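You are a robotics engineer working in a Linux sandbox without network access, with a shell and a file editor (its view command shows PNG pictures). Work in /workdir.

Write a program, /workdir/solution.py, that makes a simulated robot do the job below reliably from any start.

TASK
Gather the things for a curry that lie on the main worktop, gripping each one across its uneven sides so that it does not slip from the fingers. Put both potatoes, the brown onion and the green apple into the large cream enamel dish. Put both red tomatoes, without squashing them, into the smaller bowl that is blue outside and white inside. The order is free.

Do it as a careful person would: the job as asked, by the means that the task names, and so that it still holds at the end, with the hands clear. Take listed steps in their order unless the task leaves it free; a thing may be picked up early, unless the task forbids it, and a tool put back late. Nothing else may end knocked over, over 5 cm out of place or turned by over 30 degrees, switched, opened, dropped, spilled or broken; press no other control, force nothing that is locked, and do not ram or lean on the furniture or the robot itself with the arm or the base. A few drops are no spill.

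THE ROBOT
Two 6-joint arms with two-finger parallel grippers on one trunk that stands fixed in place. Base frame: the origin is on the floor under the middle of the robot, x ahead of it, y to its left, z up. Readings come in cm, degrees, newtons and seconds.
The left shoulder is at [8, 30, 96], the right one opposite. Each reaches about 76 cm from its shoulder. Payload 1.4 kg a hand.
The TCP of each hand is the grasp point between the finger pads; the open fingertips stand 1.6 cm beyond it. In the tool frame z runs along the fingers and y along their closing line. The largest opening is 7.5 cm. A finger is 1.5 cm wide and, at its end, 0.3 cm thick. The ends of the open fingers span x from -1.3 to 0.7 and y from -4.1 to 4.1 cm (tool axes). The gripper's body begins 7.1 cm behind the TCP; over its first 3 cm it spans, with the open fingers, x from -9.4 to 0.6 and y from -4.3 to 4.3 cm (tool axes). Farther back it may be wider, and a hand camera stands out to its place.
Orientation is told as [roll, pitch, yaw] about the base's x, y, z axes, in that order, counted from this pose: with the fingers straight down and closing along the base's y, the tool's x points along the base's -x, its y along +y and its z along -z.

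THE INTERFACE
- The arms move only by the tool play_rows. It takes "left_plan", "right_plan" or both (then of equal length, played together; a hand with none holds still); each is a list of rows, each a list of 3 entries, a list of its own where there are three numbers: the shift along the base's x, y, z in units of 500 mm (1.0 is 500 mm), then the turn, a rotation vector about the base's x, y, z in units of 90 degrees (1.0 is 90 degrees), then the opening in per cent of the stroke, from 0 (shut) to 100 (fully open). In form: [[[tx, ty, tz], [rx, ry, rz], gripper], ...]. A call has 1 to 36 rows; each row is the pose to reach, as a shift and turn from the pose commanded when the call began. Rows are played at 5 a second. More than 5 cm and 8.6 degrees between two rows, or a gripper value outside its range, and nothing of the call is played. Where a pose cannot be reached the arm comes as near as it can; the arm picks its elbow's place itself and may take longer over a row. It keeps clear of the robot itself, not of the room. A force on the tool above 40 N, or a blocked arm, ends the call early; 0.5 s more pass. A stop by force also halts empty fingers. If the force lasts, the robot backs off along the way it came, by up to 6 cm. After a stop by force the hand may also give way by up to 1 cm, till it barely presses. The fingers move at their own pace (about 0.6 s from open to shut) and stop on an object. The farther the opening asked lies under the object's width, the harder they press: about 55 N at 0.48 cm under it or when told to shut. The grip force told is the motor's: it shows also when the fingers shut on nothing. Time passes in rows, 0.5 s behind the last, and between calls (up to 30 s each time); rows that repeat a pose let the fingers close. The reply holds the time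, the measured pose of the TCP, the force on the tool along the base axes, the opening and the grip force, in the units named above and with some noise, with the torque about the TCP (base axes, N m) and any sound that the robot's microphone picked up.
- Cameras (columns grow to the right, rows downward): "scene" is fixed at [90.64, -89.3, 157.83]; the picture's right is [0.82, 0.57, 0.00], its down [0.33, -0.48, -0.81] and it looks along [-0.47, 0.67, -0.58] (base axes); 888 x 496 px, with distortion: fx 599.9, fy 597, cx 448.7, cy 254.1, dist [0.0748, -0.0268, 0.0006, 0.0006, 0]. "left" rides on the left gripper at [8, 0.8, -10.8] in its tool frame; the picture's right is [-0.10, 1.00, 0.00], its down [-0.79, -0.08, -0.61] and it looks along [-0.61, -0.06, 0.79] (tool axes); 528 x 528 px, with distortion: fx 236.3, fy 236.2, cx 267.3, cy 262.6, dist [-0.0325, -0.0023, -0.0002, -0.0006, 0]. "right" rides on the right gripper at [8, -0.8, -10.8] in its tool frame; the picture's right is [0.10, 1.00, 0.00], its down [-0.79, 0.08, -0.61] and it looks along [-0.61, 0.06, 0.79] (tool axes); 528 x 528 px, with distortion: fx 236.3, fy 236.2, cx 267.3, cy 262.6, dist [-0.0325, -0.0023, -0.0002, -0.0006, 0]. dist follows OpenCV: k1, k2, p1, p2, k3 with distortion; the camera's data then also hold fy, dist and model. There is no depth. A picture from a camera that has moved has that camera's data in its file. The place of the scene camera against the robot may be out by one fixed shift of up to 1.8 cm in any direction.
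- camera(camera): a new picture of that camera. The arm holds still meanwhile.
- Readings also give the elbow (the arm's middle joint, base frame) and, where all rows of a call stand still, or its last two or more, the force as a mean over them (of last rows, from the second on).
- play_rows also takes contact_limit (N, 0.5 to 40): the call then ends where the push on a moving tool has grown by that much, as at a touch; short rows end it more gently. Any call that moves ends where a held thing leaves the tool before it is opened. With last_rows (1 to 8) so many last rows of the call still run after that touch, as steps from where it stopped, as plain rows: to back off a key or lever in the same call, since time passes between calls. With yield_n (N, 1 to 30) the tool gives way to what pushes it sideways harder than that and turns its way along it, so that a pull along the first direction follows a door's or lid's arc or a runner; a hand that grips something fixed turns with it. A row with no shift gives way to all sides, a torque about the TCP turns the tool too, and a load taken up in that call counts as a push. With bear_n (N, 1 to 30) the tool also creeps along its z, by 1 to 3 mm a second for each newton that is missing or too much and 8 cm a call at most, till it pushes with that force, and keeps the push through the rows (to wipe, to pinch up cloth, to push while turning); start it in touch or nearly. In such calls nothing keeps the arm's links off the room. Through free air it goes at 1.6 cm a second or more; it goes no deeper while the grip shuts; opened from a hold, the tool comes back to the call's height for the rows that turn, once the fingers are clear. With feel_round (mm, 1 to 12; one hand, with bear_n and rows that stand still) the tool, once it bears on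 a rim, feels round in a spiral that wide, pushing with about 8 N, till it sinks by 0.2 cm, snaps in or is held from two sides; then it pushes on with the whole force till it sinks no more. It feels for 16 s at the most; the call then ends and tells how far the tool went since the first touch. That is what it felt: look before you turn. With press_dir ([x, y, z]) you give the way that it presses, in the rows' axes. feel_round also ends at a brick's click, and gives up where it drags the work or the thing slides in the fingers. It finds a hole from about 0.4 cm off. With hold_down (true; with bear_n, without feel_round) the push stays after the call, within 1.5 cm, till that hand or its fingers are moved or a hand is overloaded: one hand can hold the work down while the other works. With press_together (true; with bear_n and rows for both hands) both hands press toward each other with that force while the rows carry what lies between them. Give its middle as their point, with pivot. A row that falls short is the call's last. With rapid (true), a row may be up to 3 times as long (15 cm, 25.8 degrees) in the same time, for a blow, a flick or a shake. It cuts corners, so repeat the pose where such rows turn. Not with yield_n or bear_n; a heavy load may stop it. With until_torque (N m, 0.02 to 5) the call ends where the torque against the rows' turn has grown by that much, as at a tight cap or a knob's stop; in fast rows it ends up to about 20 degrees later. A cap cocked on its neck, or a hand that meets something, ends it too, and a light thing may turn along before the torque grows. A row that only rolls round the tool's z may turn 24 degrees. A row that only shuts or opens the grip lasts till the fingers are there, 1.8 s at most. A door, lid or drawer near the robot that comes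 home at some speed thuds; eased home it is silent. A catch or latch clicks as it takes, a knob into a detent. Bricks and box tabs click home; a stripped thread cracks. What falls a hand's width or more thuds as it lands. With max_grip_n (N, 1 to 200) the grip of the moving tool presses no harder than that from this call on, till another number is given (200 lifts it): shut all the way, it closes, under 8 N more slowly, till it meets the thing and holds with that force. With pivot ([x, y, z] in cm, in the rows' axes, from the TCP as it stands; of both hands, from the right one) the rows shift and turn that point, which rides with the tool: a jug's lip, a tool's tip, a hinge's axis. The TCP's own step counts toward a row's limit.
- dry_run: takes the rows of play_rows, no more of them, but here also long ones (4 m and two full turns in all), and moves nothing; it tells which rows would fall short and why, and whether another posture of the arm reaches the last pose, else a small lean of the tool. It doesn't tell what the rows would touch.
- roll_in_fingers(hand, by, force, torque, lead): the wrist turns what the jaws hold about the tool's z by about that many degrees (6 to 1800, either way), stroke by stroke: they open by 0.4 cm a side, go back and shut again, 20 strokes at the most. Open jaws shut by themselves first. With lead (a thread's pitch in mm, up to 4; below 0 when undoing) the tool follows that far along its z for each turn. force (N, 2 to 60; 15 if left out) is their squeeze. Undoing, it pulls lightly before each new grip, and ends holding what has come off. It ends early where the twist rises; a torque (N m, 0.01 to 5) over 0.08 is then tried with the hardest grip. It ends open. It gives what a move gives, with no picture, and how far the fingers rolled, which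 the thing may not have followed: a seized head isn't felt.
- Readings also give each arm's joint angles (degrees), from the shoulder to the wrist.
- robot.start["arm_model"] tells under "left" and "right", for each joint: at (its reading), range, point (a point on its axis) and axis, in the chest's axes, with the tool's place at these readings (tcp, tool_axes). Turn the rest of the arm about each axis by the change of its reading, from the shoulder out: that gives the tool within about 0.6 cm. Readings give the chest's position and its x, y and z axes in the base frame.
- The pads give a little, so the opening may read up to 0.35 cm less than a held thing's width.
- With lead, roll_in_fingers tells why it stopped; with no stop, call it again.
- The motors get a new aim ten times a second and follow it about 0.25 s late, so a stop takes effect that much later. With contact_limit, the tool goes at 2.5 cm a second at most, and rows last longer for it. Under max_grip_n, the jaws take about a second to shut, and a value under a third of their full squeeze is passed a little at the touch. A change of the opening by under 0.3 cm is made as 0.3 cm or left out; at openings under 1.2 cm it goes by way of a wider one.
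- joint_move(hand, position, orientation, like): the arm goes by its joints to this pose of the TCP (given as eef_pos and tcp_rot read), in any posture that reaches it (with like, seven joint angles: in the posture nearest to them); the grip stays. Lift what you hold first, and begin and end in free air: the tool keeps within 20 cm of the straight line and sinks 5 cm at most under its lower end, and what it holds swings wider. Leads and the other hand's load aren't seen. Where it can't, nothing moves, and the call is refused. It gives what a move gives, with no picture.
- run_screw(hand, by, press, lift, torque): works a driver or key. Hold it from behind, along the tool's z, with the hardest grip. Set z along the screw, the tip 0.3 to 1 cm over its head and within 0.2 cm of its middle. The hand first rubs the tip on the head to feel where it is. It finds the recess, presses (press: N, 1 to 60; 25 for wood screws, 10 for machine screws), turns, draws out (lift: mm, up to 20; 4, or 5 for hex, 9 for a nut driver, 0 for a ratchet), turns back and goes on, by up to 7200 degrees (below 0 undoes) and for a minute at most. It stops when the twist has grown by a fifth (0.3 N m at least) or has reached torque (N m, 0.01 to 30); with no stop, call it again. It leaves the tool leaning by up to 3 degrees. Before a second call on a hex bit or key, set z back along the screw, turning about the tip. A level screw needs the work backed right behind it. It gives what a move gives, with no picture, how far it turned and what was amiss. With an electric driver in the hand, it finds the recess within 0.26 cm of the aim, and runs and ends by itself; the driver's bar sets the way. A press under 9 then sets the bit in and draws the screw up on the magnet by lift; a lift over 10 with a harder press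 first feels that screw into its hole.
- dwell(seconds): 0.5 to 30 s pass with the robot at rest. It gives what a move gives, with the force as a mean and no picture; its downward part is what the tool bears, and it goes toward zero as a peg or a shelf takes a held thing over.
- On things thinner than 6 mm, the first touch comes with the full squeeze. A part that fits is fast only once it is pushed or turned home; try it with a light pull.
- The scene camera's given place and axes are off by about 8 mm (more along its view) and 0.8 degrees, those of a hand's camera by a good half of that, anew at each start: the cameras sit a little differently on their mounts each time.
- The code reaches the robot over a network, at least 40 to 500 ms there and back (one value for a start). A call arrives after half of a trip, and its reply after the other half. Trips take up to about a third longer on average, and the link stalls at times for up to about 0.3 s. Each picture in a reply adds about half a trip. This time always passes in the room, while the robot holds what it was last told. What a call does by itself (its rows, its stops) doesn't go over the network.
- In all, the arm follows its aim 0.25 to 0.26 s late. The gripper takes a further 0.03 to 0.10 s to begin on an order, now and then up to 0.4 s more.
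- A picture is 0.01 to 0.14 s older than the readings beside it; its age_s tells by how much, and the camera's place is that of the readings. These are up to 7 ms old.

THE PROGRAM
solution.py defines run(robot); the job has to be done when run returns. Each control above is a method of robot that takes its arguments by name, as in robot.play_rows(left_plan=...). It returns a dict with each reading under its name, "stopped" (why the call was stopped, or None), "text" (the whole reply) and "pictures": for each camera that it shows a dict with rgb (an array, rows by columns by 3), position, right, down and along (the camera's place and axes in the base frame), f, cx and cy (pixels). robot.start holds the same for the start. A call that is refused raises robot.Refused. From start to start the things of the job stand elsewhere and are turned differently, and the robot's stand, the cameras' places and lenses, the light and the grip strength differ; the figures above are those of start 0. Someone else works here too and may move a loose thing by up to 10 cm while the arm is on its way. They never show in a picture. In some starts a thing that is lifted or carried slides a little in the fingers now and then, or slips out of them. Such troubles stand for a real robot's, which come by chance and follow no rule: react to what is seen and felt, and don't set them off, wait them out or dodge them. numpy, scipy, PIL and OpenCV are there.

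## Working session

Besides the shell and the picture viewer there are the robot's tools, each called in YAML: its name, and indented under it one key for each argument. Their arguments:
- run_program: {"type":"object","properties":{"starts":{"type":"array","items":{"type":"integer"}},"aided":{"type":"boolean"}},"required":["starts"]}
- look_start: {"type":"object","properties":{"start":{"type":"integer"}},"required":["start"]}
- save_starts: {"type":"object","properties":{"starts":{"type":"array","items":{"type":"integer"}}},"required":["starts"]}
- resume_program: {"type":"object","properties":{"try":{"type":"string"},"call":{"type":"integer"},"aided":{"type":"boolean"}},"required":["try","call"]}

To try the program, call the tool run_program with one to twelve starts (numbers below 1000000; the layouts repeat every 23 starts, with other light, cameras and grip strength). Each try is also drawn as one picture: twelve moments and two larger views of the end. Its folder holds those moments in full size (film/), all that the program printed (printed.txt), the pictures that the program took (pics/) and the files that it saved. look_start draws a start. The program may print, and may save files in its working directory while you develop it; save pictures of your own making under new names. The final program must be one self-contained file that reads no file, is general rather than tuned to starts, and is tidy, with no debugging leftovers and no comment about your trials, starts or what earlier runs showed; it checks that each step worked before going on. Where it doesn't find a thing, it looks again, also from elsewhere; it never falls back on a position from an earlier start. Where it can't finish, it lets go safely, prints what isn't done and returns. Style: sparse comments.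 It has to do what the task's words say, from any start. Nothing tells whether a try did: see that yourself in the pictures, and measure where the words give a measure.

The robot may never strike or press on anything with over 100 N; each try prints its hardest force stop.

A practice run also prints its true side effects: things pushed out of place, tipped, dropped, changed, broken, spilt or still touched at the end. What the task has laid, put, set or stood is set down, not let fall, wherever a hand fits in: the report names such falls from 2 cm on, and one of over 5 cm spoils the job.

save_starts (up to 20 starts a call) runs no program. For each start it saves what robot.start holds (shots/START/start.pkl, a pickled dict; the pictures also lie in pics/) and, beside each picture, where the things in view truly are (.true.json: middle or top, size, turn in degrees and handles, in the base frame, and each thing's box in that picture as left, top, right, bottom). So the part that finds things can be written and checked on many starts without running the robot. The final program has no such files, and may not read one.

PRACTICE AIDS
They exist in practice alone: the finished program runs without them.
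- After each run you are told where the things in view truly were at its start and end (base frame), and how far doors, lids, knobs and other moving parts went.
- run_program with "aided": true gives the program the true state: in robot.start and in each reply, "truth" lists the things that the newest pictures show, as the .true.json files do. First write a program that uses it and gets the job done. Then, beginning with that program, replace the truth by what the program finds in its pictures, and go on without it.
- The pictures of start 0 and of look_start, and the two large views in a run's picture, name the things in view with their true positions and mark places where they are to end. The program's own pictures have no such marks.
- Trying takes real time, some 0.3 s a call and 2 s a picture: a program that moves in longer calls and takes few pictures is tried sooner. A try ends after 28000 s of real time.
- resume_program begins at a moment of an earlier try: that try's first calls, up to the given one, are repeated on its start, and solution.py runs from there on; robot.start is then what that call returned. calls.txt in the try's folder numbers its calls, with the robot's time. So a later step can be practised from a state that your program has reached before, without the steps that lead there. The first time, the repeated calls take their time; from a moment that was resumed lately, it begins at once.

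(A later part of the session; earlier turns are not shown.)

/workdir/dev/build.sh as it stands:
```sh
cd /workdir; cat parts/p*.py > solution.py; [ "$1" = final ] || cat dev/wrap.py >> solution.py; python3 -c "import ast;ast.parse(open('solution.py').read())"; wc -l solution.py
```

```bash
cd /workdir && cat parts/p6.py parts/p7.py; grep -E "SETBACK|ANCHOR" runs/015*/trace.txt | head; grep -E "RELOC" runs/015*/trace.txt | grep -v ":1 " | head -20
```

```text
# ---------------------------------------------------------------- planning

EASY, WORKABLE = 9.0, 40.0
NUDGE = 0.25
# Edges of a finger pad in tool axes: outward normal and distance from the TCP.
PAD_EDGES = np.array([[1, 0, 0, 0.7], [0, 0, 1, 1.6], [-0.739, 0, 0.674, 1.364]])


class Plan:
    """A pose of the hand that goes with the believed place of a thing."""

    def __init__(self, arm, anchor, p, axes, cost, values):
        self.arm, self.anchor, self.offset, self.axes = arm, anchor, p - anchor.place, axes
        self.cost, self.values, self.made_for = cost, values, anchor.place
        self.height = arm.clear_height(p, axes)

    def pose(self, height):
        return above(self.arm.name, self.anchor.place + self.offset, self.axes, height)

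    def way(self, start, end):
        return [self.pose(h) for h in np.linspace(start, end, 6)[1:]]

    def close_in(self, height):
        """Take up what the last look has changed, and make sure that the hand has got there."""
        if length(self.anchor.place - self.made_for) > 1.5:
            raise Setback(f"the {self.anchor.kind} has moved")
        p, axes = self.pose(height)
        if length(self.arm.pose[0] - p) > 0.3:
            self.arm.go([(p, axes)], 1.0, 0.3)
        if length(self.arm.pose[0] - p) > 1.0:
            raise Setback(f"the way to the {self.anchor.kind} is blocked")

    def is_below_hand(self):
        (p, axes), (goal, goal_axes) = self.arm.pose, self.pose(self.height)
        return length((goal - p)[:2]) < 1.3 and length(turn_between(axes, goal_axes)) < 8


def excess(value, limit, scale):
    return np.maximum(value - limit, 0) / scale


def optimise(rate, low, high, former=None):
    """Random search that narrows down; rate gives poses and costs. A former plan stays unless clearly beaten."""
    rng = np.random.default_rng(0)
    low, high = np.array(low, float), np.array(high, float)
    values = rng.uniform(low, high, (2000, len(low)))
    values = values[np.argsort(rate(values)[2])]
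    if former:
        values[20] = former.values
    for count, scale in ((48, 0.12), (40, 0.08), (30, 0.06), (20, 0.04), (12, 0.03), (8, 0.02), (4, 0.01)):
        tried = values[:count, None] + rng.normal(size=(count, 480 // count, len(low))) * scale * (high - low)
        tried[:, 0] = values[:count]
        tried = np.clip(tried, low, high)
        costs = rate(np.concatenate(tried))[2].reshape(count, -1)
        values = tried[np.arange(count), costs.argmin(1)][np.argsort(costs.min(1))]
    if former:
        values[1] = former.values
    p, axes, costs = rate(values)
    choice = 1 if former and costs[1] < costs[0] + 0.1 * abs(costs[0]) + 0.6 else 0
    return p[choice], axes[choice], costs[choice], values[choice]


def strain(arm, p, axes):
    joints, span = joints_for(arm.name, p, axes)
    wrist = np.abs(joints - arm.error[:6])[..., 3:]
    return excess(span, 49.3, 0.8)**4 + (excess(wrist, np.array([79, 75, 108]), 3.5)**4).sum(-1)


def detour(arm, axes):
    return (length(turn_between(arm.pose[1], axes)) / 150)**2


def distance_to(thing, points):
    """Distance from a thing, counting the space under it as part of it."""
    local = points - thing.place
    if thing.kind in PRODUCE:
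        local[..., 2] = np.maximum(local[..., 2], 0)
        scaled = local @ thing.attitude / PRODUCE[thing.kind][0]
        size = length(scaled)
        return size * (size - 1) / (length(scaled / PRODUCE[thing.kind][0]) + 1e-9)
    wall = VESSELS[thing.kind]
    out, up = length(local[..., :2]), local[..., 2] + wall[-1, 1]
    normals = unit(np.diff(wall, axis=0))[:, ::-1] * [-1, 1]
    inside = np.min([(out - r) * n[0] + (up - h) * n[1] for (r, h), n in zip(wall, normals)], 0)
    beyond, over = out - wall[-1, 0], local[..., 2]
    return np.where(over > 0, np.hypot(beyond, over), np.maximum(inside, beyond)) - HALF_WALL


def top_of(thing, points):
    """Height of a thing's upper surface under the given points."""
    local = points - thing.place
    if thing.kind in VESSELS:
        return WORKTOP + np.interp(length(local[..., :2]), *VESSELS[thing.kind].T, right=-HALF_WALL) + HALF_WALL
    sizes = np.array(PRODUCE[thing.kind][0]) - NUDGE
    rest = 1 - length((local @ thing.attitude / sizes)[..., :2])**2
    return np.where(rest > 0, thing.place[2] + sizes[2] * np.sqrt(np.abs(rest)), WORKTOP)


def crowding(world, arm, p, axes, opening, but):
    """Cost of coming down to these poses close to other things or to the arm's limits."""
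    middles, radii = hand_spheres(arm.name, opening)
    cost = strain(arm, *above(arm.name, p, axes, 11)) / 3
    room = np.inf
    for height in (0, 3):
        at, facing = above(arm.name, p, axes, height)
        cost = cost + strain(arm, at, facing) / 3
        points = at[:, None] + middles @ facing.transpose(0, 2, 1)
        gaps = points[..., 2] - WORKTOP
        for thing in world.obstacles(but):
            if length(thing.place - at).min() < 32:
                gaps = np.minimum(gaps, distance_to(thing, points) + (0.8 if thing.goal and thing.done else 0))
        room = np.minimum(room, (gaps - radii + 0.45 * (middles[:, 2] > -3)).min(1))
    return cost + excess(-room, -1.3, 0.55)**4 + excess(-room, -2.5, 4)**2


def plan_grasp(world, arm, thing, former=None):
    """Pads on the sides of the thing, across its narrow way, with both touches well inside the pads."""
    sizes = np.array(PRODUCE[thing.kind][0])

    def rate(values):
        veer, tilt, roll, x, z = values.T
        axes = tool_axes(bearing(arm.name, thing.place) + veer, tilt, roll - veer)
        middle = np.c_[x, 0 * x, z]
        p = thing.place - np.einsum("nij,nj->ni", axes, middle)
        closing = axes[..., 1] @ thing.attitude
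        touch = closing * sizes**2 / extent(thing.kind, closing)[:, None] @ thing.attitude.T
        touch = np.einsum("nij,ni->nj", axes, touch)
        margin = np.min([(PAD_EDGES[:, 3] - at @ PAD_EDGES[:, :3].T).min(1) for at in (middle + touch, middle - touch)], 0)
        cost = excess(-margin, -1.4, 0.5)**2 + (closing[:, 2] / 0.2)**2 + (closing[:, 0] * (sizes[0] - sizes[1]) / 0.3)**2
        cost += ((tilt - (0 if thing.kind == "tomato" else 30)) / 30)**2 + (veer / 70)**2 + (roll / 130)**2 + detour(arm, axes)
        return p, axes, cost + crowding(world, arm, p, axes, FULL_OPENING, thing)

    return Plan(arm, thing, *optimise(rate, [-70, 0, -115, -1.5, -1.5], [70, 62, 115, 0.4, 1.0], former))


def blocking(world, arm, vessel, asides, attitudes):
    """Cost of leaving only cramped or far places in a vessel for the pieces still to come."""
    to_come = [t for t in world.produce if t.goal is vessel and not (t.held or t.done)]
    if not to_come:
        return 0
    flat = VESSELS[vessel.kind][1, 0]
    places = vessel.place + ring(0.95 * flat, 36)
    settled = vessel.place + unit(asides) * np.minimum(length(asides), 0.85 * flat)[:, None]
    need = max(np.mean(PRODUCE[t.kind][0][:2]) for t in to_come)

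    def cramp(kind, middle, attitude):
        apart = (places - middle) * [1, 1, 0]
        return excess(extent(kind, unit(apart) @ attitude) + need, length(apart), 0.8)**2

    reach = length(places - arm_base(arm.name))
    cost = 0.5 * (reach - reach.mean()) + cramp(arm.load.kind, settled[:, None], attitudes)
    cost += sum(cramp(t.kind, t.place, t.attitude) for t in world.contents(vessel))
    return sum(np.roll(cost, 9 * quarter, 1) for quarter in range(len(to_come))).min(1)


def plan_release(world, arm, target, former=None):
    """A low place at a spot or in a vessel that leaves room for what is still to come."""
    thing = arm.load
    surface = skin(thing.kind) @ arm.load_attitude.T
    under = [t for t in world.obstacles() if t in world.vessels or length(t.place - target.place) < 13]
    limit = VESSELS[target.kind][-1, 0] - 4 if target in world.vessels else 0.5

    def rate(values):
        veer, tilt, roll, x, y, gap = values.T
        axes = tool_axes(bearing(arm.name, target.place) + veer, tilt, roll - veer)
        aside = np.c_[x, y, 0 * x]
        middle = target.place + aside
        points = middle[:, None] + surface @ axes.transpose(0, 2, 1)
        middle[:, 2] += gap + np.max([(top_of(t, points) - points[..., 2]).max(1) for t in under], 0)
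        p = middle - axes @ arm.load_place
        raised = middle[:, 2] - resting_height(thing.kind)
        cost = (gap / 0.5)**2 + excess(raised, 0.8, 0.8)**2 + excess(length(aside), limit, 0.4)**2
        cost += blocking(world, arm, target, aside, axes @ arm.load_attitude)
        cost += (axes[:, 2, 1] / 0.5)**2 + (veer / 70)**2 + (tilt / 90)**2 + detour(arm, axes)
        return p, axes, cost + crowding(world, arm, p, axes, round(arm.load_width + 0.3, 1), thing)

    return Plan(arm, target, *optimise(rate, [-50, 0, -100, -limit - 1, -limit - 1, 0],
                                       [50, 75, 100, limit + 1, limit + 1, 3], former))


def plan_view(arm, point, side):
    """A pose from which the hand's camera looks steeply down on a point, rolled to the given side."""
    def rate(values):
        axes = tool_axes(bearing(arm.name, point) + values[:, 3], values[:, 4], side * values[:, 5] - values[:, 3])
        p = point * [1, 1, 0] + values[:, :3]
        sight = point - p - axes @ arm.mount[0]
        off_axis = np.degrees(np.arccos((unit(sight) * (axes @ arm.mount[1] @ [0, -0.42, 0.9])).sum(1)))
        cost = 8 * (1 + unit(sight)[:, 2]) + (off_axis / 25)**2 + ((length(sight) - 27) / 8)**2
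        return p, axes, cost + (values[:, 3] / 40)**2 + (values[:, 5] / 150)**2 + 5 * strain(arm, p, axes)

    return optimise(rate, [-30, -25, CLEAR_HEIGHT + 8, -30, 0, 30], [5, 25, CLEAR_HEIGHT + 20, 30, 50, 95])[:2]


def outlook(hand, inward):
    """A pose in front of the worktop from which the hand's camera overlooks it."""
    heading = -inward * SIDE[hand]
    return arm_base(hand) + about(2, heading) @ [31, 0, 16], tool_axes(heading, 27, 0)


# ---------------------------------------------------------------- the job

MOST_TRIES = 8


class Job:
    def __init__(self, robot):
        self.robot = robot
        self.belief = Belief()
        self.world = World(self.belief)
        self.arms = [Arm(robot, self.belief, hand) for hand in SIDE]
        self.scene = SceneCamera(self.belief, robot.start["pictures"]["scene"], self.arms)
        self.spots = []

    def picture(self, camera):
        return self.robot.camera(camera=camera.name)["pictures"][camera.name]

    def look(self, camera):
        """Take a picture and give the things that it showed."""
        return self.world.observe(camera, camera.view(self.picture(camera)))

    def prepare(self):
        self.look(self.scene)
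        for arm in self.arms:
            p, axes = arm.pose
            base = arm_base(arm.name)
            drawn_in = base + unit((p - base) * [1, 1, 0]) * 27 + 3 * UP
            arm.go([(at, axes) for at in np.linspace(p, drawn_in, 7)[1:]])
            views = []
            for inward in (30, 0):
                arm.swing_to(*outlook(arm.name, inward))
                views.append(View(self.picture(arm)))
            arm.white = np.median(np.concatenate([view.worktop_colours() for view in views]), 0)
            arm.mount = calibrate_mount(views, *read_pose(arm.reply, arm.name), arm.width)
            self.sweep(arm, (0, 30, 10))

    def sweep(self, arm, directions):
        shown = []
        for inward in directions:
            self.travel(arm, *outlook(arm.name, inward))
            shown += self.look(arm)
        return shown

    def park(self, arm):
        p, axes = outlook(arm.name, 0)
        if length(arm.pose[0] - p) > 7:
            arm.rise()
            arm.swing_to(p, axes)

    def travel(self, arm, p, axes):
        for other in self.arms:
            if other is not arm:
                self.park(other)
        arm.rise()
        arm.swing_to(p, axes)

    def hover(self, arm, target, make_plan):
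        """Go above the planned pose, look, and plan again from there until the plan holds."""
        plan, trusted = None, target in self.spots
        for attempt in range(6):
            plan = make_plan(plan)
            if plan.cost > WORKABLE * (arm.load or target).tries:
                raise Setback(f"the {arm.name} hand has no good way to the {target.kind}")
            if attempt and plan.is_below_hand():
                return plan
            self.travel(arm, *plan.pose(plan.height))
            if target not in self.look(self.scene) + self.look(arm) and not trusted:
                self.look_for(arm, target)
                trusted = True
        raise Setback(f"the {arm.name} hand did not settle above the {target.kind}")

    def pick(self, arm, thing):
        plan = self.hover(arm, thing, lambda former: plan_grasp(self.world, arm, thing, former))
        if thing.done:
            raise Setback(f"this {thing.kind} is in the {thing.goal.kind} already")
        for start, end in ((plan.height, 5), (5, 2.5), (2.5, 0)):
            arm.go(plan.way(start, end), 1.2, 0.3)
            if thing not in self.look(arm) and thing not in self.look(self.scene) and end:
                raise Setback(f"lost sight of the {thing.kind}")
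            plan.close_in(end)
        arm.grip(thing)

    def put(self, arm, target):
        arm.rise()
        self.look(arm)
        plan = self.hover(arm, target, lambda former: plan_release(self.world, arm, target, former))
        arm.go(plan.way(plan.height, 3.6), 1.0)
        self.look(self.scene)
        plan.close_in(3.6)
        if arm.sink([plan.pose(height) for height in (2.4, 1.2, 0, -0.8)]) > min(2.0 + 0.5 * arm.load.tries, 4.0):
            raise Setback(f"something is in the way of the {arm.load.kind}")
        self.look(arm)  # DEV
        arm.let_go(min(FULL_OPENING, arm.width + 1.0))

    def deliver(self, arm):
        """Set the load down in its vessel or, failing that, on the worktop within reach of the vessel's arm."""
        thing = arm.load
        nearest = self.arm_for(thing.goal)
        spots = sorted(self.spots, key=lambda s: max(length(s.place - arm_base(a.name)) for a in (arm, nearest)))
        spots = [s for s in spots if all(distance_to(t, s.place) > 4.5 for t in self.world.obstacles())]
        for target in [thing.goal] * 3 * (arm is nearest) + spots:
            try:
                return self.put(arm, target)
            except Setback:
                if not arm.holds():
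                    raise
                thing.tries += 1
        raise Setback(f"found no place for the {thing.kind}")

    def withdraw(self, arm):
        """Leave the hand empty, open and above everything."""
        if arm.holds():
            with going_on():
                arm.lower_load()
        if arm.load:
            arm.let_go(FULL_OPENING)
        if arm.squeeze > 0.9:
            arm.open_to(FULL_OPENING)
        arm.rise()
        arm.open_to(FULL_OPENING)

    def look_down(self, arm, point, things):
        """Look at a point from above, from either side, until these things have been seen."""
        for thing in things:
            thing.unsettle()
        for side in (1, -1):
            self.travel(arm, *plan_view(arm, point, side * SIDE[arm.name]))
            self.look(arm)
            self.look(self.scene)
            if all(t.seen for t in things):
                return True
        return False

    def look_around(self, things):
        """Look over the whole worktop and into both vessels until these things have been seen."""
        for arm in self.arms:
            self.park(arm)
        self.look(self.scene)
        for arm in self.arms:
            if not all(t.seen for t in things):
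                self.sweep(arm, (-35, 0, 30))
        for vessel in self.world.vessels:
            if vessel.known and not all(t.seen for t in things):
                self.look_down(self.arm_for(vessel), vessel.place, [t for t in things if not t.seen])

    def look_for(self, arm, thing):
        if not self.look_down(arm, thing.place, [thing]):
            thing.known = False
            self.look_around([thing])
        if not thing.known:
            raise Setback(f"the {thing.kind} is nowhere to be seen")

    def follow_up(self, arm, thing):
        """See where a thing and its neighbours have come to lie."""
        vessel = next((v for v in self.world.vessels if v.surrounds(thing.place)), None)
        self.look_down(arm, (vessel or thing).place, self.world.contents(vessel) if vessel else [thing])
        if not thing.seen:
            hidden, thing.known = thing.done, False
            self.look_around([thing])
            thing.known |= hidden

    def arm_for(self, vessel):
        return min(self.arms, key=lambda arm: length(vessel.place - arm_base(arm.name)))

    def choose(self, waiting):
        """The first thing that is easy to take, or else the best of the rest, with either arm."""
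        options = []
        for thing in sorted(waiting, key=lambda t: t.tries // 2):
            nearest = self.arm_for(thing.goal)
            for arm in sorted(self.arms, key=lambda a: a is not nearest):
                cost = plan_grasp(self.world, arm, thing).cost + 2 * EASY * (arm is not nearest)
                if cost < EASY:
                    return arm, thing
                options.append((cost + EASY * thing.tries, arm, thing))
        return min(options, key=lambda option: option[0])[1:]

    def waiting(self):
        return [t for t in self.world.produce if t.known and t.goal.known and not t.done and t.tries < MOST_TRIES]

    def work(self):
        self.prepare()
        self.look_around(self.world.missing())
        self.spots = [Spot(t.place) for t in self.waiting()]
        while self.waiting():
            arm, thing = self.choose(self.waiting())
            thing.tries += 1
            with going_on():
                self.pick(arm, thing)
                self.deliver(arm)
            with going_on():
                self.withdraw(arm)
                if thing.known:
                    self.follow_up(arm, thing)
                if not self.waiting():
                    self.look_around([t for t in self.world.produce if not t.seen])

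    def finish(self):
        for arm in self.arms:
            with going_on():
                self.withdraw(arm)
                self.park(arm)
        for thing in self.world.produce:
            if not thing.done:
                print(f"Not done: the {thing.kind} is not in the {thing.goal.kind}.")
            elif not thing.seen:
                print(f"Not confirmed: the {thing.kind} was put into the {thing.goal.kind} but is hidden there.")


@contextlib.contextmanager
def going_on():
    try:
        yield
    except Setback as setback:
        print(f"Setback: {setback}.")


def run(robot):
    job = Job(robot)
    try:
        with going_on():
            job.work()
    finally:
        job.finish()
runs/015_start47/trace.txt:191 ANCHOR False [65.64 31.69 92.47]
runs/015_start43/trace.txt:12 RELOC potato [ 50.32 -21.28  91.95] cov0.78
runs/015_start44/trace.txt:151 RELOC dish [ 71.54 -21.48  97.5 ] cov0.76
runs/015_start46/trace.txt:10 RELOC tomato [65.96 20.14 92.4 ] cov1.00
runs/015_start50/trace.txt:10 RELOC tomato [50.48 31.71 92.4 ] cov1.00
```

```bash
cd /workdir && cp -r parts parts_before_final && sed -i '/# DEV/d' parts/p7.py && sh dev/build.sh final && (python3 -m pyflakes solution.py 2>&1 | head); python3 - <<'E'
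import ast,re,collections
src=open('solution.py').read()
t=ast.parse(src)
names=collections.Counter(re.findall(r'[A-Za-z_][A-Za-z_0-9]*',src))
for n in ast.walk(t):
    if isinstance(n,(ast.FunctionDef,ast.ClassDef)) and names[n.name]<2: print('unused def',n.name)
    if isinstance(n,ast.Name) and isinstance(n.ctx,ast.Store) and names[n.id]<2: print('unused name',n.id)
    if isinstance(n,ast.Attribute) and isinstance(n.ctx,ast.Store) and names[n.attr]<2: print('unused attr',n.attr)
print('longest line',max(len(l) for l in src.splitlines()))
E
grep -n -i -E "truth|open\(|pickle|debug|trial|start [0-9]|imwrite|save" solution.py; grep -n "print" solution.py; sed -n 185,196p runs/015_start47/trace.txt; grep -B8 -A6 ANCHOR runs/015_start47/trace.txt
```

```text
1402 solution.py
python3.13: No module named pyflakes
longest line 127
1383:                print(f"Not done: the {thing.kind} is not in the {thing.goal.kind}.")
1385:                print(f"Not confirmed: the {thing.kind} was put into the {thing.goal.kind} but is hidden there.")
1393:        print(f"Setback: {setback}.")
157   t304 l n5 at [48.29 16.91 92.36] w 7.49 0.1 F [-0.7, -0.2, 1.5] 
158 look left to[48.7 16.8 92.5] to[65.7 31.8 92.4] 
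159   t308 l n6 at [48.3  16.98 92.07] w 5.83 5.4 F [-3.6, 1.1, -0.2] 
160   t310 l n10 at [ 48.37  16.95 102.17] w 5.83 5.3 F [4.6, -1.5, 1.8] 
161 look left to[65.7 31.8 92.4] ap[ 62.1 -25.6  94.4] di[ 65.7 -21.7  97.5] LOAD [-0.43 -0.   -0.37]
PLAN left bowl c2.3 tilt50 slope-0 q456 [24. 10.  9.] span47.6 h9.5 p[64.77 10.38 93.41] load at [ 2.45 -0.33 93.98]
162   t316 l n12 at [ 64.41  10.48 101.88] w 5.83 5.1 F [2.6, 0.0, 1.6] 
163 look scene ap[ 62.2 -25.5  94.5] on[ 62.  -18.4  93.1] po[ 68.2 -17.5  93.3]113 di[ 65.7 -21.7  97.5] 
164 look left bo[62.5 10.6 95.5] LOAD [-0.43 -0.   -0.37]
PLAN left bowl c2.3 tilt50 slope-0 q456 [25. 10.  9.] span47.8 h9.5 p[64.94 10.3  93.41] load at [ 2.45 -0.33 93.98]
165   t321 l n8 at [64.77 10.41 96.42] w 5.83 5.1 F [-3.8, 1.7, -1.4] 
166 look scene ap[ 62.2 -25.6  94.5] on[ 62.  -18.4  93.1] po[ 68.2 -17.7  93.3]112 po[ 69.7 -24.1  92.6]15 di[ 65.7 -21.9  97.5] 
183   t356 l n6 at [65.75 31.74 97.71] w 7.45 0.0 F [-7.6, 0.4, -1.4] 
184   t358 l n3 at [65.68 31.73 97.37] w 7.45 0.1 F [-4.0, -1.1, -0.3] 
185 look left to[65.9 31.7 92.4] 
186   t360 l n5 at [65.6  31.59 94.77] w 7.45 0.1 F [-6.1, 1.6, -1.2] 
187 look left to[65.9 31.7 92.4] 
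188   t363 l n5 at [65.7  31.6  92.43] w 7.45 0.0 F [1.5, 0.6, 1.3] 
189 look left to[66.  31.7 92.4] 
190   t366 l n6 at [65.7  31.64 92.5 ] w 5.87 4.9 F [-0.4, -0.1, 0.4] stopped in row 5 (left hand): the held thing left the tool; the commanded pose is now the measured one
191 ANCHOR False [65.64 31.69 92.47]
192   t370 l n10 at [ 65.23  31.63 102.66] w 5.87 6.1 F [7.0, 0.1, 0.8] 
193 look left  LOAD [-0.11 -0.    0.26]
PLAN left bowl c3.1 tilt35 slope-0 q456 [ 47.  -7. -10.] span48.9 h8.5 p[59.74 12.3  94.38] load at [-2.69  1.56 94.23]
194   t375 l n11 at [ 59.63  12.49 101.91] w 5.87 6.2 F [6.1, -1.6, -1.2] 
195 look scene ap[ 62.3 -25.5  94.6] on[ 62.  -18.4  93.1] po[ 68.2 -17.8  93.3]110 
196 look left to[65.6 10.  93.6] bo[62.7 10.6 95.5] LOAD [-0.11 -0.    0.26]
```

run_program:
  starts: [51,52,53,54,55,57,58,59,60,61,62,63]
  aided: false

```text
start 51: the program ran to its end; ended at 372 s after 231 calls; force stops 0; side effects: none; picture: runs/016_start51/film.png
truly, at the start (base frame, cm): potato middle [51.3, -26.6, 91.8], turned -80.0 degrees; enamel dish middle [66.4, -21.0, 93.8], turned 90.0 degrees; onion middle [50.6, -12.4, 92.8], turned -178.0 degrees; potato middle [63.1, -42.3, 91.8], turned -144.0 degrees; apple middle [59.8, -2.3, 92.8], turned 117.0 degrees; tomato middle [52.6, 25.3, 92.4]; porridge bowl middle [64.5, 12.0, 92.9], turned 90.0 degrees; tomato middle [60.6, 36.5, 92.4]; worktop top drawer middle [74.7, 29.2, 78.8], slid to 0.0 (shut 0.0, open 54.0); slice of bread middle [80.6, -38.2, 92.1]; worktop third drawer middle [74.7, 29.2, 64.8], slid to 0.0 (shut 0.0, open 54.0); orange half middle [78.5, 12.5, 93.0], turned 90.0 degrees; plate cupboard left door middle [49.8, -15.1, 49.2], turned to 0.0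 degrees (shut 0.0, open 100.0); bread board middle [80.5, -44.5, 90.7], turned 90.0 degrees; plastic board middle [78.5, 8.2, 90.6], turned 90.0 degrees
truly, at the end (base frame, cm): potato middle [69.7, -18.3, 92.6], turned 4.0 degrees; enamel dish middle [66.4, -21.0, 93.8], turned 89.0 degrees; onion middle [65.3, -24.4, 93.5], turned -171.0 degrees; potato middle [71.1, -24.8, 93.4], turned -108.0 degrees; apple middle [62.7, -17.7, 93.9], turned 120.0 degrees; tomato middle [62.4, 14.6, 94.3]; porridge bowl middle [64.4, 12.2, 92.9], turned 88.0 degrees; tomato middle [66.3, 10.4, 93.4]
truly, parts that move: worktop top drawer slides from 0 (shut) to 540 (open) mm: 0 at the start, 0 to 0 on the way, 0 at the end; worktop third drawer slides from 0 (shut) to 540 (open) mm: 0 at the start, 0 to 0 on the way, 0 at the end; plate cupboard left door turns from 0 (shut) to 100 (open) degrees: 0 at the start, 0 to 0 on the way, 0 at the end; kitchen scale tare button slides from 0 (shut) to 2 (open) mm: -0 at the start, -0 to -0 on the way, -0 at the end; sandwich press switch turns from -7 (shut) to 7 (open) degrees: -7 at the start, -7 to -7 on the way, -7 at the end; sandwich press plate turns from 0 (shut) to 100 (open) degrees: 0.1 at the start, -0 to 0.1 on the way, -0 at the end; filter tap turns from 0 (shut) to 60 (open) degrees: -0 at the start, -0 to -0 on the way, -0 at the end; kettle switch turns from 0 (shut) to 14 (open) degrees: 0 at the start, 0 to 0 on the way, 0 at the end
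Not confirmed: the tomato was put into the bowl but is hidden there.
Not confirmed: the tomato was put into the bowl but is hidden there.

start 52: the program ran to its end; ended at 403 s after 212 calls; force stops 0; side effects: none; picture: runs/016_start52/film.png
truly, at the start (base frame, cm): potato middle [50.2, -31.0, 91.8], turned -82.0 degrees; enamel dish middle [66.4, -21.0, 93.8], turned 90.0 degrees; onion middle [50.9, -16.1, 92.8], turned -179.0 degrees; potato middle [56.8, -51.4, 91.8], turned -12.0 degrees; apple middle [50.4, 2.3, 92.8], turned 81.0 degrees; tomato middle [49.7, 14.6, 92.4]; porridge bowl middle [63.2, 19.1, 92.9], turned 0.0 degrees; tomato middle [49.5, 32.2, 92.4]; plate cupboard right door middle [49.8, -55.5, 49.2], turned to 0.0 degrees (shut 0.0, open 100.0); worktop top drawer middle [74.7, 29.2, 78.8], slid to 0.0 (shut 0.0, open 54.0)
truly, at the end (base frame, cm): potato middle [71.1, -18.1, 93.1], turned -50.0 degrees; enamel dish middle [66.4, -21.0, 93.8], turned 90.0 degrees; onion middle [64.2, -17.3, 93.8], turned -173.0 degrees; potato middle [68.3, -24.3, 92.5], turned 54.0 degrees; apple middle [62.4, -23.2, 93.7], turned 88.0 degrees; tomato middle [60.4, 19.3, 93.8]; porridge bowl middle [63.1, 19.1, 92.9], turned -1.0 degrees; tomato middle [66.2, 18.6, 93.8]
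truly, parts that move: plate cupboard right door turns from 0 (shut) to 100 (open) degrees: 0 at the start, 0 to 0 on the way, 0 at the end; worktop top drawer slides from 0 (shut) to 540 (open) mm: 0 at the start, 0 to 0 on the way, 0 at the end; kitchen scale tare button slides from 0 (shut) to 2 (open) mm: -0 at the start, -0 to -0 on the way, -0 at the end; sandwich press switch turns from -7 (shut) to 7 (open) degrees: -7 at the start, -7 to -7 on the way, -7 at the end; sandwich press plate turns from 0 (shut) to 100 (open) degrees: 0.1 at the start, 0 to 0.1 on the way, -0 at the end; plate cupboard left door turns from 0 (shut) to 100 (open) degrees: 0 at the start, 0 to 0 on the way, 0 at the end; worktop third drawer slides from 0 (shut) to 540 (open) mm: 0 at the start, 0 to 0 on the way, 0 at the end; filter tap turns from 0 (shut) to 60 (open) degrees: -0 at the start, -0 to -0 on the way, -0 at the end

start 53: the program ran to its end; ended at 336 s after 207 calls; force stops 0; side effects: none; picture: runs/016_start53/film.png
truly, at the start (base frame, cm): potato middle [50.7, -28.9, 91.8], turned -166.0 degrees; enamel dish middle [66.4, -21.0, 93.8], turned 90.0 degrees; onion middle [52.1, -14.2, 92.8], turned -85.0 degrees; potato middle [60.2, -46.8, 91.8], turned -5.0 degrees; apple middle [61.6, -2.3, 92.8], turned 29.0 degrees; tomato middle [49.6, 8.7, 92.4]; porridge bowl middle [63.4, 14.1, 92.9], turned 179.0 degrees; tomato middle [54.3, 29.3, 92.4]; worktop top drawer middle [74.7, 29.2, 78.8], slid to 0.0 (shut 0.0, open 54.0); worktop third drawer middle [74.7, 29.2, 64.8], slid to 0.0 (shut 0.0, open 54.0); orange half middle [78.5, 12.5, 93.0], turned 90.0 degrees; plate cupboard right door middle [49.8, -55.5, 49.2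], turned to 0.0 degrees (shut 0.0, open 100.0); plastic board middle [78.5, 8.2, 90.6], turned 90.0 degrees; sponge middle [78.0, 53.0, 91.6]
truly, at the end (base frame, cm): potato middle [69.6, -16.8, 93.2], turned 131.0 degrees; enamel dish middle [66.3, -20.9, 93.8], turned 89.0 degrees; onion middle [63.6, -17.5, 93.5], turned -69.0 degrees; potato middle [68.6, -23.6, 92.5], turned 39.0 degrees; apple middle [62.2, -23.7, 94.1], turned 21.0 degrees; tomato middle [60.2, 13.0, 94.3]; porridge bowl middle [63.2, 14.0, 92.9], turned -179.0 degrees; tomato middle [66.0, 13.9, 93.5]
truly, parts that move: worktop top drawer slides from 0 (shut) to 540 (open) mm: 0 at the start, 0 to 0 on the way, 0 at the end; worktop third drawer slides from 0 (shut) to 540 (open) mm: 0 at the start, 0 to 0 on the way, 0 at the end; plate cupboard right door turns from 0 (shut) to 100 (open) degrees: 0 at the start, 0 to 0 on the way, 0 at the end; kitchen scale tare button slides from 0 (shut) to 2 (open) mm: -0 at the start, -0 to -0 on the way, -0 at the end; sandwich press switch turns from -7 (shut) to 7 (open) degrees: -7 at the start, -7 to -7 on the way, -7 at the end; sandwich press plate turns from 0 (shut) to 100 (open) degrees: 0.1 at the start, 0 to 0.1 on the way, -0 at the end; plate cupboard left door turns from 0 (shut) to 100 (open) degrees: 0 at the start, 0 to 0 on the way, 0 at the end; filter tap turns from 0 (shut) to 60 (open) degrees: -0 at the start, -0 to -0 on the way, -0 at the end

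start 54: the program ran to its end; ended at 352 s after 209 calls; force stops 0; side effects: none; picture: runs/016_start54/film.png
truly, at the start (base frame, cm): potato middle [53.6, -38.6, 91.8], turned -84.0 degrees; enamel dish middle [66.4, -21.0, 93.8], turned 90.0 degrees; onion middle [50.1, -24.6, 92.8], turned -2.0 degrees; potato middle [52.6, -52.2, 91.8], turned -73.0 degrees; apple middle [51.6, 4.0, 92.8], turned -4.0 degrees; tomato middle [51.1, 22.2, 92.4]; porridge bowl middle [64.5, 12.0, 92.9], turned 90.0 degrees; tomato middle [56.6, 35.5, 92.4]; worktop top drawer middle [74.7, 29.2, 78.8], slid to 0.0 (shut 0.0, open 54.0); worktop third drawer middle [74.7, 29.2, 64.8], slid to 0.0 (shut 0.0, open 54.0); orange half middle [78.5, 12.5, 93.0], turned 90.0 degrees; plastic board middle [78.5, 8.2, 90.6], turned 90.0 degrees; sponge middle [78.0, 53.0, 91.6]
truly, at the end (base frame, cm): potato middle [70.1, -24.0, 93.0], turned 28.0 degrees; enamel dish middle [66.4, -21.0, 93.8], turned 90.0 degrees; onion middle [62.7, -18.3, 93.8], turned 1.0 degrees; potato middle [69.0, -17.1, 93.0], turned -47.0 degrees; apple middle [63.4, -24.9, 93.9], turned -3.0 degrees; tomato middle [61.5, 12.5, 94.3]; porridge bowl middle [64.5, 12.0, 92.9], turned 90.0 degrees; tomato middle [67.0, 11.1, 93.4]
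truly, parts that move: worktop top drawer slides from 0 (shut) to 540 (open) mm: 0 at the start, 0 to 0 on the way, 0 at the end; worktop third drawer slides from 0 (shut) to 540 (open) mm: 0 at the start, 0 to 0 on the way, 0 at the end; kitchen scale tare button slides from 0 (shut) to 2 (open) mm: -0 at the start, -0 to -0 on the way, -0 at the end; sandwich press switch turns from -7 (shut) to 7 (open) degrees: -7 at the start, -7 to -7 on the way, -7 at the end; plate cupboard right door turns from 0 (shut) to 100 (open) degrees: 0 at the start, 0 to 0 on the way, 0 at the end; sandwich press plate turns from 0 (shut) to 100 (open) degrees: 0.1 at the start, 0 to 0.1 on the way, -0 at the end; plate cupboard left door turns from 0 (shut) to 100 (open) degrees: 0 at the start, 0 to 0 on the way, 0 at the end; filter tap turns from 0 (shut) to 60 (open) degrees: -0 at the start, -0 to -0 on the way, -0 at the end

start 55: the program ran to its end; ended at 340 s after 218 calls; force stops 0; side effects: none; picture: runs/016_start55/film.png
truly, at the start (base frame, cm): potato middle [50.6, -13.6, 91.8], turned -93.0 degrees; enamel dish middle [66.4, -11.0, 93.8], turned 90.0 degrees; onion middle [50.0, 5.0, 92.8], turned 1.0 degrees; potato middle [65.7, -31.7, 91.8], turned -40.0 degrees; apple middle [61.2, 8.4, 92.8], turned -64.0 degrees; tomato middle [50.1, 19.4, 92.4]; porridge bowl middle [64.5, 22.0, 92.9], turned 90.0 degrees; tomato middle [59.3, 36.2, 92.4]; worktop top drawer middle [74.7, 39.2, 78.8], slid to 0.0 (shut 0.0, open 54.0); orange half middle [78.5, 22.5, 93.0], turned 90.0 degrees; plastic board middle [78.5, 18.2, 90.6], turned 90.0 degrees; slice of bread middle [80.6, -28.2, 92.1]; bread board middle [80.5, -34.5, 90.7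], turned 90.0 degrees; orange half middle [78.5, 14.0, 93.0], turned 90.0 degrees; slice of bread middle [80.6, -41.0, 92.1]; worktop third drawer middle [74.7, 39.2, 64.8], slid to 0.0 (shut 0.0, open 54.0)
truly, at the end (base frame, cm): potato middle [63.2, -10.0, 92.8], turned 130.0 degrees; enamel dish middle [66.4, -11.0, 93.8], turned 91.0 degrees; onion middle [72.0, -11.9, 94.2], turned 59.0 degrees; potato middle [68.5, -6.2, 93.2], turned -55.0 degrees; apple middle [67.2, -16.0, 94.0], turned -72.0 degrees; tomato middle [61.7, 23.5, 94.3]; porridge bowl middle [64.4, 22.3, 92.9], turned 87.0 degrees; tomato middle [67.1, 22.0, 93.5]
truly, parts that move: worktop top drawer slides from 0 (shut) to 540 (open) mm: 0 at the start, 0 to 0 on the way, 0 at the end; worktop third drawer slides from 0 (shut) to 540 (open) mm: 0 at the start, 0 to 0 on the way, 0 at the end; plate cupboard right door turns from 0 (shut) to 100 (open) degrees: 0 at the start, 0 to 0 on the way, 0 at the end; sandwich press switch turns from -7 (shut) to 7 (open) degrees: -7 at the start, -7 to -7 on the way, -7 at the end; kitchen scale tare button slides from 0 (shut) to 2 (open) mm: -0 at the start, -0 to -0 on the way, -0 at the end; sandwich press plate turns from 0 (shut) to 100 (open) degrees: 0.1 at the start, 0 to 0.1 on the way, -0 at the end; plate cupboard left door turns from 0 (shut) to 100 (open) degrees: 0 at the start, 0 to 0 on the way, 0 at the end; filter tap turns from 0 (shut) to 60 (open) degrees: -0 at the start, -0 to -0 on the way, -0 at the end

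start 57: the program ran to its end; ended at 345 s after 205 calls; force stops 0; side effects: none; picture: runs/016_start57/film.png
truly, at the start (base frame, cm): potato middle [44.5, -38.3, 91.8], turned 86.0 degrees; enamel dish middle [61.4, -26.0, 93.8], turned 90.0 degrees; onion middle [43.5, -21.6, 92.8], turned 94.0 degrees; potato middle [50.4, -49.0, 91.8], turned -131.0 degrees; apple middle [49.1, -9.0, 92.8], turned 119.0 degrees; tomato middle [44.1, 5.8, 92.4]; porridge bowl middle [59.5, 7.0, 92.9], turned 90.0 degrees; tomato middle [55.2, 28.5, 92.4]; worktop top drawer middle [69.7, 24.2, 78.8], slid to 0.0 (shut 0.0, open 54.0); plate cupboard right door middle [44.8, -60.5, 49.2], turned to 0.0 degrees (shut 0.0, open 100.0)
truly, at the end (base frame, cm): potato middle [62.8, -22.5, 93.5], turned 135.0 degrees; enamel dish middle [61.4, -26.0, 93.8], turned 90.0 degrees; onion middle [60.3, -30.2, 93.8], turned 150.0 degrees; potato middle [66.2, -28.7, 93.0], turned -103.0 degrees; apple middle [57.0, -24.3, 93.8], turned 94.0 degrees; tomato middle [61.3, 4.6, 93.6]; porridge bowl middle [59.6, 7.2, 92.9], turned 87.0 degrees; tomato middle [58.6, 9.8, 93.9]; filter tap middle [81.0, 33.0, 104.2], turned to -0.0 degrees (shut 0.0, open 60.0); sponge middle [73.0, 48.0, 91.6]
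truly, parts that move: worktop top drawer slides from 0 (shut) to 540 (open) mm: 0 at the start, 0 to 0 on the way, 0 at the end; plate cupboard right door turns from 0 (shut) to 100 (open) degrees: 0 at the start, 0 to 0 on the way, 0 at the end; filter tap turns from 0 (shut) to 60 (open) degrees: -0 at the start, -0 to -0 on the way, -0 at the end; sandwich press switch turns from -7 (shut) to 7 (open) degrees: -7 at the start, -7 to -7 on the way, -7 at the end; sandwich press plate turns from 0 (shut) to 100 (open) degrees: 0.1 at the start, 0 to 0.1 on the way, -0 at the end; plate cupboard left door turns from 0 (shut) to 100 (open) degrees: 0 at the start, 0 to 0 on the way, 0 at the end; worktop third drawer slides from 0 (shut) to 540 (open) mm: 0 at the start, 0 to 0 on the way, 0 at the end; juicer cone turns from 0 (shut) to 360 (open) degrees: -0 at the start, -0 to -0 on the way, -0 at the end

start 58: the program ran to its end; ended at 401 s after 224 calls; force stops 0; side effects: none; picture: runs/016_start58/film.png
truly, at the start (base frame, cm): potato middle [55.2, -28.1, 91.8], turned -164.0 degrees; enamel dish middle [71.4, -26.0, 93.8], turned 90.0 degrees; onion middle [52.3, -14.9, 92.8], turned 89.0 degrees; potato middle [58.1, -57.0, 91.8], turned -85.0 degrees; apple middle [64.6, -7.7, 92.8], turned 42.0 degrees; tomato middle [56.6, 9.0, 92.4]; porridge bowl middle [69.5, 7.0, 92.9], turned 90.0 degrees; tomato middle [65.6, 31.7, 92.4]; worktop top drawer middle [79.7, 24.2, 78.8], slid to 0.0 (shut 0.0, open 54.0); plate cupboard left door middle [54.8, -20.1, 49.2], turned to 0.0 degrees (shut 0.0, open 100.0)
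truly, at the end (base frame, cm): potato middle [75.0, -24.0, 92.6], turned 160.0 degrees; enamel dish middle [71.4, -26.0, 93.8], turned 90.0 degrees; onion middle [68.2, -22.3, 94.0], turned 97.0 degrees; potato middle [73.8, -29.7, 92.9], turned 27.0 degrees; apple middle [67.2, -29.0, 94.2], turned 3.0 degrees; tomato middle [66.8, 6.1, 94.3]; porridge bowl middle [69.7, 6.7, 92.9], turned 97.0 degrees; tomato middle [72.5, 5.8, 93.6]
truly, parts that move: worktop top drawer slides from 0 (shut) to 540 (open) mm: 0 at the start, 0 to 0 on the way, 0 at the end; plate cupboard left door turns from 0 (shut) to 100 (open) degrees: 0 at the start, 0 to 0 on the way, 0 at the end; kitchen scale tare button slides from 0 (shut) to 2 (open) mm: -0 at the start, -0 to -0 on the way, -0 at the end; plate cupboard right door turns from 0 (shut) to 100 (open) degrees: 0 at the start, 0 to 0 on the way, 0 at the end; sandwich press plate turns from 0 (shut) to 100 (open) degrees: 0.1 at the start, 0 to 0.1 on the way, -0 at the end; filter tap turns from 0 (shut) to 60 (open) degrees: -0 at the start, -0 to -0 on the way, -0 at the end; worktop third drawer slides from 0 (shut) to 540 (open) mm: 0 at the start, 0 to 0 on the way, 0 at the end; juicer cone turns from 0 (shut) to 360 (open) degrees: -0 at the start, -0 to -0 on the way, -0 at the end

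start 59: the program ran to its end; ended at 420 s after 225 calls; force stops 0; side effects: none; picture: runs/016_start59/film.png
truly, at the start (base frame, cm): potato middle [49.7, -35.3, 91.8], turned 173.0 degrees; enamel dish middle [66.4, -26.0, 93.8], turned 90.0 degrees; onion middle [50.6, -21.5, 92.8], turned -83.0 degrees; potato middle [56.7, -61.1, 91.8], turned 64.0 degrees; apple middle [58.6, -7.2, 92.8], turned 5.0 degrees; tomato middle [49.7, 4.5, 92.4]; porridge bowl middle [62.5, 12.8, 92.9], turned 86.0 degrees; tomato middle [62.5, 28.6, 92.4]; worktop top drawer middle [74.7, 24.2, 78.8], slid to 0.0 (shut 0.0, open 54.0); sponge middle [78.0, 48.0, 91.6]; worktop third drawer middle [74.7, 24.2, 64.8], slid to 0.0 (shut 0.0, open 54.0); orange half middle [78.5, 7.5, 93.0], turned 90.0 degrees
truly, at the end (base frame, cm): potato middle [68.8, -22.9, 92.5], turned 172.0 degrees; enamel dish middle [66.4, -26.1, 93.8], turned 91.0 degrees; onion middle [70.4, -28.4, 93.9], turned -34.0 degrees; potato middle [64.0, -23.1, 94.4], turned -68.0 degrees; apple middle [64.3, -30.1, 93.7], turned 13.0 degrees; tomato middle [65.2, 11.7, 93.6]; porridge bowl middle [62.3, 12.7, 92.9], turned 89.0 degrees; tomato middle [59.4, 12.9, 93.9]
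truly, parts that move: worktop top drawer slides from 0 (shut) to 540 (open) mm: 0 at the start, 0 to 0 on the way, 0 at the end; worktop third drawer slides from 0 (shut) to 540 (open) mm: 0 at the start, 0 to 0 on the way, 0 at the end; sandwich press switch turns from -7 (shut) to 7 (open) degrees: -7 at the start, -7 to -7 on the way, -7 at the end; sandwich press plate turns from 0 (shut) to 100 (open) degrees: 0.1 at the start, 0 to 0.1 on the way, -0 at the end; plate cupboard left door turns from 0 (shut) to 100 (open) degrees: 0 at the start, 0 to 0 on the way, 0 at the end; filter tap turns from 0 (shut) to 60 (open) degrees: -0 at the start, -0 to -0 on the way, -0 at the end; juicer cone turns from 0 (shut) to 360 (open) degrees: -0 at the start, -0 to -0 on the way, -0 at the end; kitchen scale tare button slides from 0 (shut) to 2 (open) mm: -0 at the start, -0 to -0 on the way, -0 at the end

start 60: the program ran to its end; ended at 388 s after 228 calls; force stops 0; side effects: none; picture: runs/016_start60/film.png
truly, at the start (base frame, cm): potato middle [48.7, -33.4, 91.8], turned 89.0 degrees; enamel dish middle [66.4, -21.0, 93.8], turned 90.0 degrees; onion middle [50.2, -10.3, 92.8], turned -75.0 degrees; potato middle [62.1, -44.7, 91.8], turned 163.0 degrees; apple middle [59.5, -1.0, 92.8], turned -5.0 degrees; tomato middle [49.5, 2.2, 92.4]; porridge bowl middle [63.3, 13.4, 92.9], turned -4.0 degrees; tomato middle [56.4, 39.0, 92.4]; worktop top drawer middle [74.7, 29.2, 78.8], slid to 0.0 (shut 0.0, open 54.0); worktop third drawer middle [74.7, 29.2, 64.8], slid to 0.0 (shut 0.0, open 54.0); orange half middle [78.5, 12.5, 93.0], turned 90.0 degrees; plate cupboard right door middle [49.8, -55.5, 49.2], turned to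 0.0 degrees (shut 0.0, open 100.0); plastic board middle [78.5, 8.2, 90.6], turned 90.0 degrees; sponge middle [78.0, 53.0, 91.6]
truly, at the end (base frame, cm): potato middle [66.7, -18.7, 92.6], turned 99.0 degrees; enamel dish middle [66.4, -21.0, 93.8], turned 90.0 degrees; onion middle [63.8, -24.5, 93.8], turned -74.0 degrees; potato middle [70.2, -24.2, 93.0], turned -129.0 degrees; apple middle [61.2, -18.1, 94.6], turned -36.0 degrees; tomato middle [66.0, 11.8, 93.6]; porridge bowl middle [63.5, 13.4, 92.9], turned -3.0 degrees; tomato middle [60.2, 13.6, 94.3]
truly, parts that move: worktop top drawer slides from 0 (shut) to 540 (open) mm: 0 at the start, 0 to 0 on the way, 0 at the end; worktop third drawer slides from 0 (shut) to 540 (open) mm: 0 at the start, 0 to 0 on the way, 0 at the end; plate cupboard right door turns from 0 (shut) to 100 (open) degrees: 0 at the start, 0 to 0 on the way, 0 at the end; sandwich press switch turns from -7 (shut) to 7 (open) degrees: -7 at the start, -7 to -7 on the way, -7 at the end; kitchen scale tare button slides from 0 (shut) to 2 (open) mm: -0 at the start, -0 to -0 on the way, -0 at the end; sandwich press plate turns from 0 (shut) to 100 (open) degrees: 0.1 at the start, 0 to 0.1 on the way, -0 at the end; plate cupboard left door turns from 0 (shut) to 100 (open) degrees: 0 at the start, 0 to 0 on the way, 0 at the end; filter tap turns from 0 (shut) to 60 (open) degrees: -0 at the start, -0 to -0 on the way, -0 at the end

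start 61: the program ran to its end; ended at 353 s after 208 calls; force stops 0; side effects: none; picture: runs/016_start61/film.png
truly, at the start (base frame, cm): potato middle [49.8, -30.7, 91.8], turned -86.0 degrees; enamel dish middle [66.4, -21.0, 93.8], turned 90.0 degrees; onion middle [49.7, -15.7, 92.8], turned 165.0 degrees; potato middle [56.7, -54.3, 91.8], turned -4.0 degrees; apple middle [57.8, -3.1, 92.8], turned 61.0 degrees; tomato middle [52.3, 7.5, 92.4]; porridge bowl middle [64.5, 12.0, 92.9], turned 90.0 degrees; tomato middle [61.6, 38.8, 92.4]; worktop top drawer middle [74.7, 29.2, 78.8], slid to 0.0 (shut 0.0, open 54.0); worktop third drawer middle [74.7, 29.2, 64.8], slid to 0.0 (shut 0.0, open 54.0); orange half middle [78.5, 12.5, 93.0], turned 90.0 degrees; plate cupboard right door middle [49.8, -55.5, 49.2], turned to 0.0 degrees (shut 0.0, open 100.0); plastic board middle [78.5, 8.2, 90.6], turned 90.0 degrees; sponge middle [78.0, 53.0, 91.6]
truly, at the end (base frame, cm): potato middle [69.9, -23.0, 92.8], turned 0.0 degrees; enamel dish middle [66.4, -21.0, 93.8], turned 90.0 degrees; onion middle [63.0, -19.0, 93.5], turned 149.0 degrees; potato middle [70.1, -17.4, 93.0], turned -27.0 degrees; apple middle [64.0, -26.2, 94.3], turned 58.0 degrees; tomato middle [61.1, 11.3, 94.4]; porridge bowl middle [64.4, 11.9, 92.9], turned 92.0 degrees; tomato middle [66.9, 11.1, 93.4]
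truly, parts that move: worktop top drawer slides from 0 (shut) to 540 (open) mm: 0 at the start, 0 to 0 on the way, 0 at the end; worktop third drawer slides from 0 (shut) to 540 (open) mm: 0 at the start, 0 to 0 on the way, 0 at the end; plate cupboard right door turns from 0 (shut) to 100 (open) degrees: 0 at the start, 0 to 0 on the way, 0 at the end; sandwich press switch turns from -7 (shut) to 7 (open) degrees: -7 at the start, -7 to -7 on the way, -7 at the end; sandwich press plate turns from 0 (shut) to 100 (open) degrees: 0.1 at the start, 0 to 0.1 on the way, -0 at the end; kitchen scale tare button slides from 0 (shut) to 2 (open) mm: -0 at the start, -0 to -0 on the way, -0 at the end; plate cupboard left door turns from 0 (shut) to 100 (open) degrees: 0 at the start, 0 to 0 on the way, 0 at the end; filter tap turns from 0 (shut) to 60 (open) degrees: -0 at the start, -0 to -0 on the way, -0 at the end

start 62: the program ran to its end; ended at 358 s after 212 calls; force stops 0; side effects: none; picture: runs/016_start62/film.png
truly, at the start (base frame, cm): potato middle [55.2, -25.6, 91.8], turned 176.0 degrees; enamel dish middle [71.4, -16.0, 93.8], turned 90.0 degrees; onion middle [53.9, -13.6, 92.8], turned -7.0 degrees; potato middle [61.0, -46.8, 91.8], turned -2.0 degrees; apple middle [60.6, 2.2, 92.8], turned 33.0 degrees; tomato middle [57.5, 13.9, 92.4]; porridge bowl middle [69.5, 17.0, 92.9], turned 90.0 degrees; tomato middle [64.7, 37.2, 92.4]; worktop top drawer middle [79.7, 34.2, 78.8], slid to 0.0 (shut 0.0, open 54.0)
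truly, at the end (base frame, cm): potato middle [72.3, -12.1, 92.6], turned -157.0 degrees; enamel dish middle [71.4, -16.0, 93.8], turned 91.0 degrees; onion middle [72.4, -20.3, 93.9], turned 3.0 degrees; potato middle [77.2, -16.6, 93.2], turned 97.0 degrees; apple middle [67.4, -15.7, 93.8], turned 31.0 degrees; tomato middle [66.5, 18.2, 94.4]; porridge bowl middle [69.4, 17.1, 92.9], turned 88.0 degrees; tomato middle [71.7, 16.2, 93.4]
truly, parts that move: worktop top drawer slides from 0 (shut) to 540 (open) mm: 0 at the start, 0 to 0 on the way, 0 at the end; sandwich press switch turns from -7 (shut) to 7 (open) degrees: -7 at the start, -7 to -7 on the way, -7 at the end; sandwich press plate turns from 0 (shut) to 100 (open) degrees: 0.1 at the start, 0 to 0.1 on the way, -0 at the end; kitchen scale tare button slides from 0 (shut) to 2 (open) mm: -0 at the start, -0 to -0 on the way, -0 at the end; plate cupboard left door turns from 0 (shut) to 100 (open) degrees: 0 at the start, 0 to 0 on the way, 0 at the end; filter tap turns from 0 (shut) to 60 (open) degrees: -0 at the start, -0 to -0 on the way, -0 at the end; worktop third drawer slides from 0 (shut) to 540 (open) mm: 0 at the start, 0 to 0 on the way, 0 at the end; juicer cone turns from 0 (shut) to 360 (open) degrees: -0 at the start, -0 to -0 on the way, -0 at the end

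start 63: the program ran to its end; ended at 338 s after 204 calls; force stops 0; side effects: none; picture: runs/016_start63/film.png
truly, at the start (base frame, cm): potato middle [44.8, -45.1, 91.8], turned 49.0 degrees; enamel dish middle [61.4, -26.0, 93.8], turned 90.0 degrees; onion middle [44.2, -25.7, 92.8], turned 105.0 degrees; potato middle [58.6, -49.9, 91.8], turned 143.0 degrees; apple middle [59.4, -5.8, 92.8], turned 7.0 degrees; tomato middle [47.0, 5.3, 92.4]; porridge bowl middle [59.5, 7.0, 92.9], turned 90.0 degrees; tomato middle [52.9, 24.4, 92.4]; worktop top drawer middle [69.7, 24.2, 78.8], slid to 0.0 (shut 0.0, open 54.0); plate cupboard right door middle [44.8, -60.5, 49.2], turned to 0.0 degrees (shut 0.0, open 100.0)
truly, at the end (base frame, cm): potato middle [62.5, -29.3, 92.7], turned -161.0 degrees; enamel dish middle [61.4, -25.8, 93.8], turned 90.0 degrees; onion middle [59.0, -22.2, 93.6], turned 79.0 degrees; potato middle [65.4, -23.2, 93.0], turned 101.0 degrees; apple middle [56.1, -27.8, 94.4], turned -11.0 degrees; tomato middle [62.0, 6.4, 93.4]; porridge bowl middle [59.3, 7.0, 92.9], turned 93.0 degrees; tomato middle [56.3, 7.6, 94.3]; sandwich press switch middle [77.7, -31.5, 92.5], turned to -7.0 degrees (shut -7.0, open 7.0)
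truly, parts that move: worktop top drawer slides from 0 (shut) to 540 (open) mm: 0 at the start, 0 to 0 on the way, 0 at the end; plate cupboard right door turns from 0 (shut) to 100 (open) degrees: 0 at the start, 0 to 0 on the way, 0 at the end; sandwich press switch turns from -7 (shut) to 7 (open) degrees: -7 at the start, -7 to -7 on the way, -7 at the end; kitchen scale tare button slides from 0 (shut) to 2 (open) mm: -0 at the start, -0 to -0 on the way, -0 at the end; sandwich press plate turns from 0 (shut) to 100 (open) degrees: 0.1 at the start, 0 to 0.1 on the way, -0 at the end; plate cupboard left door turns from 0 (shut) to 100 (open) degrees: 0 at the start, 0 to 0 on the way, 0 at the end; filter tap turns from 0 (shut) to 60 (open) degrees: -0 at the start, -0 to -0 on the way, -0 at the end; worktop third drawer slides from 0 (shut) to 540 (open) mm: 0 at the start, 0 to 0 on the way, 0 at the end
```

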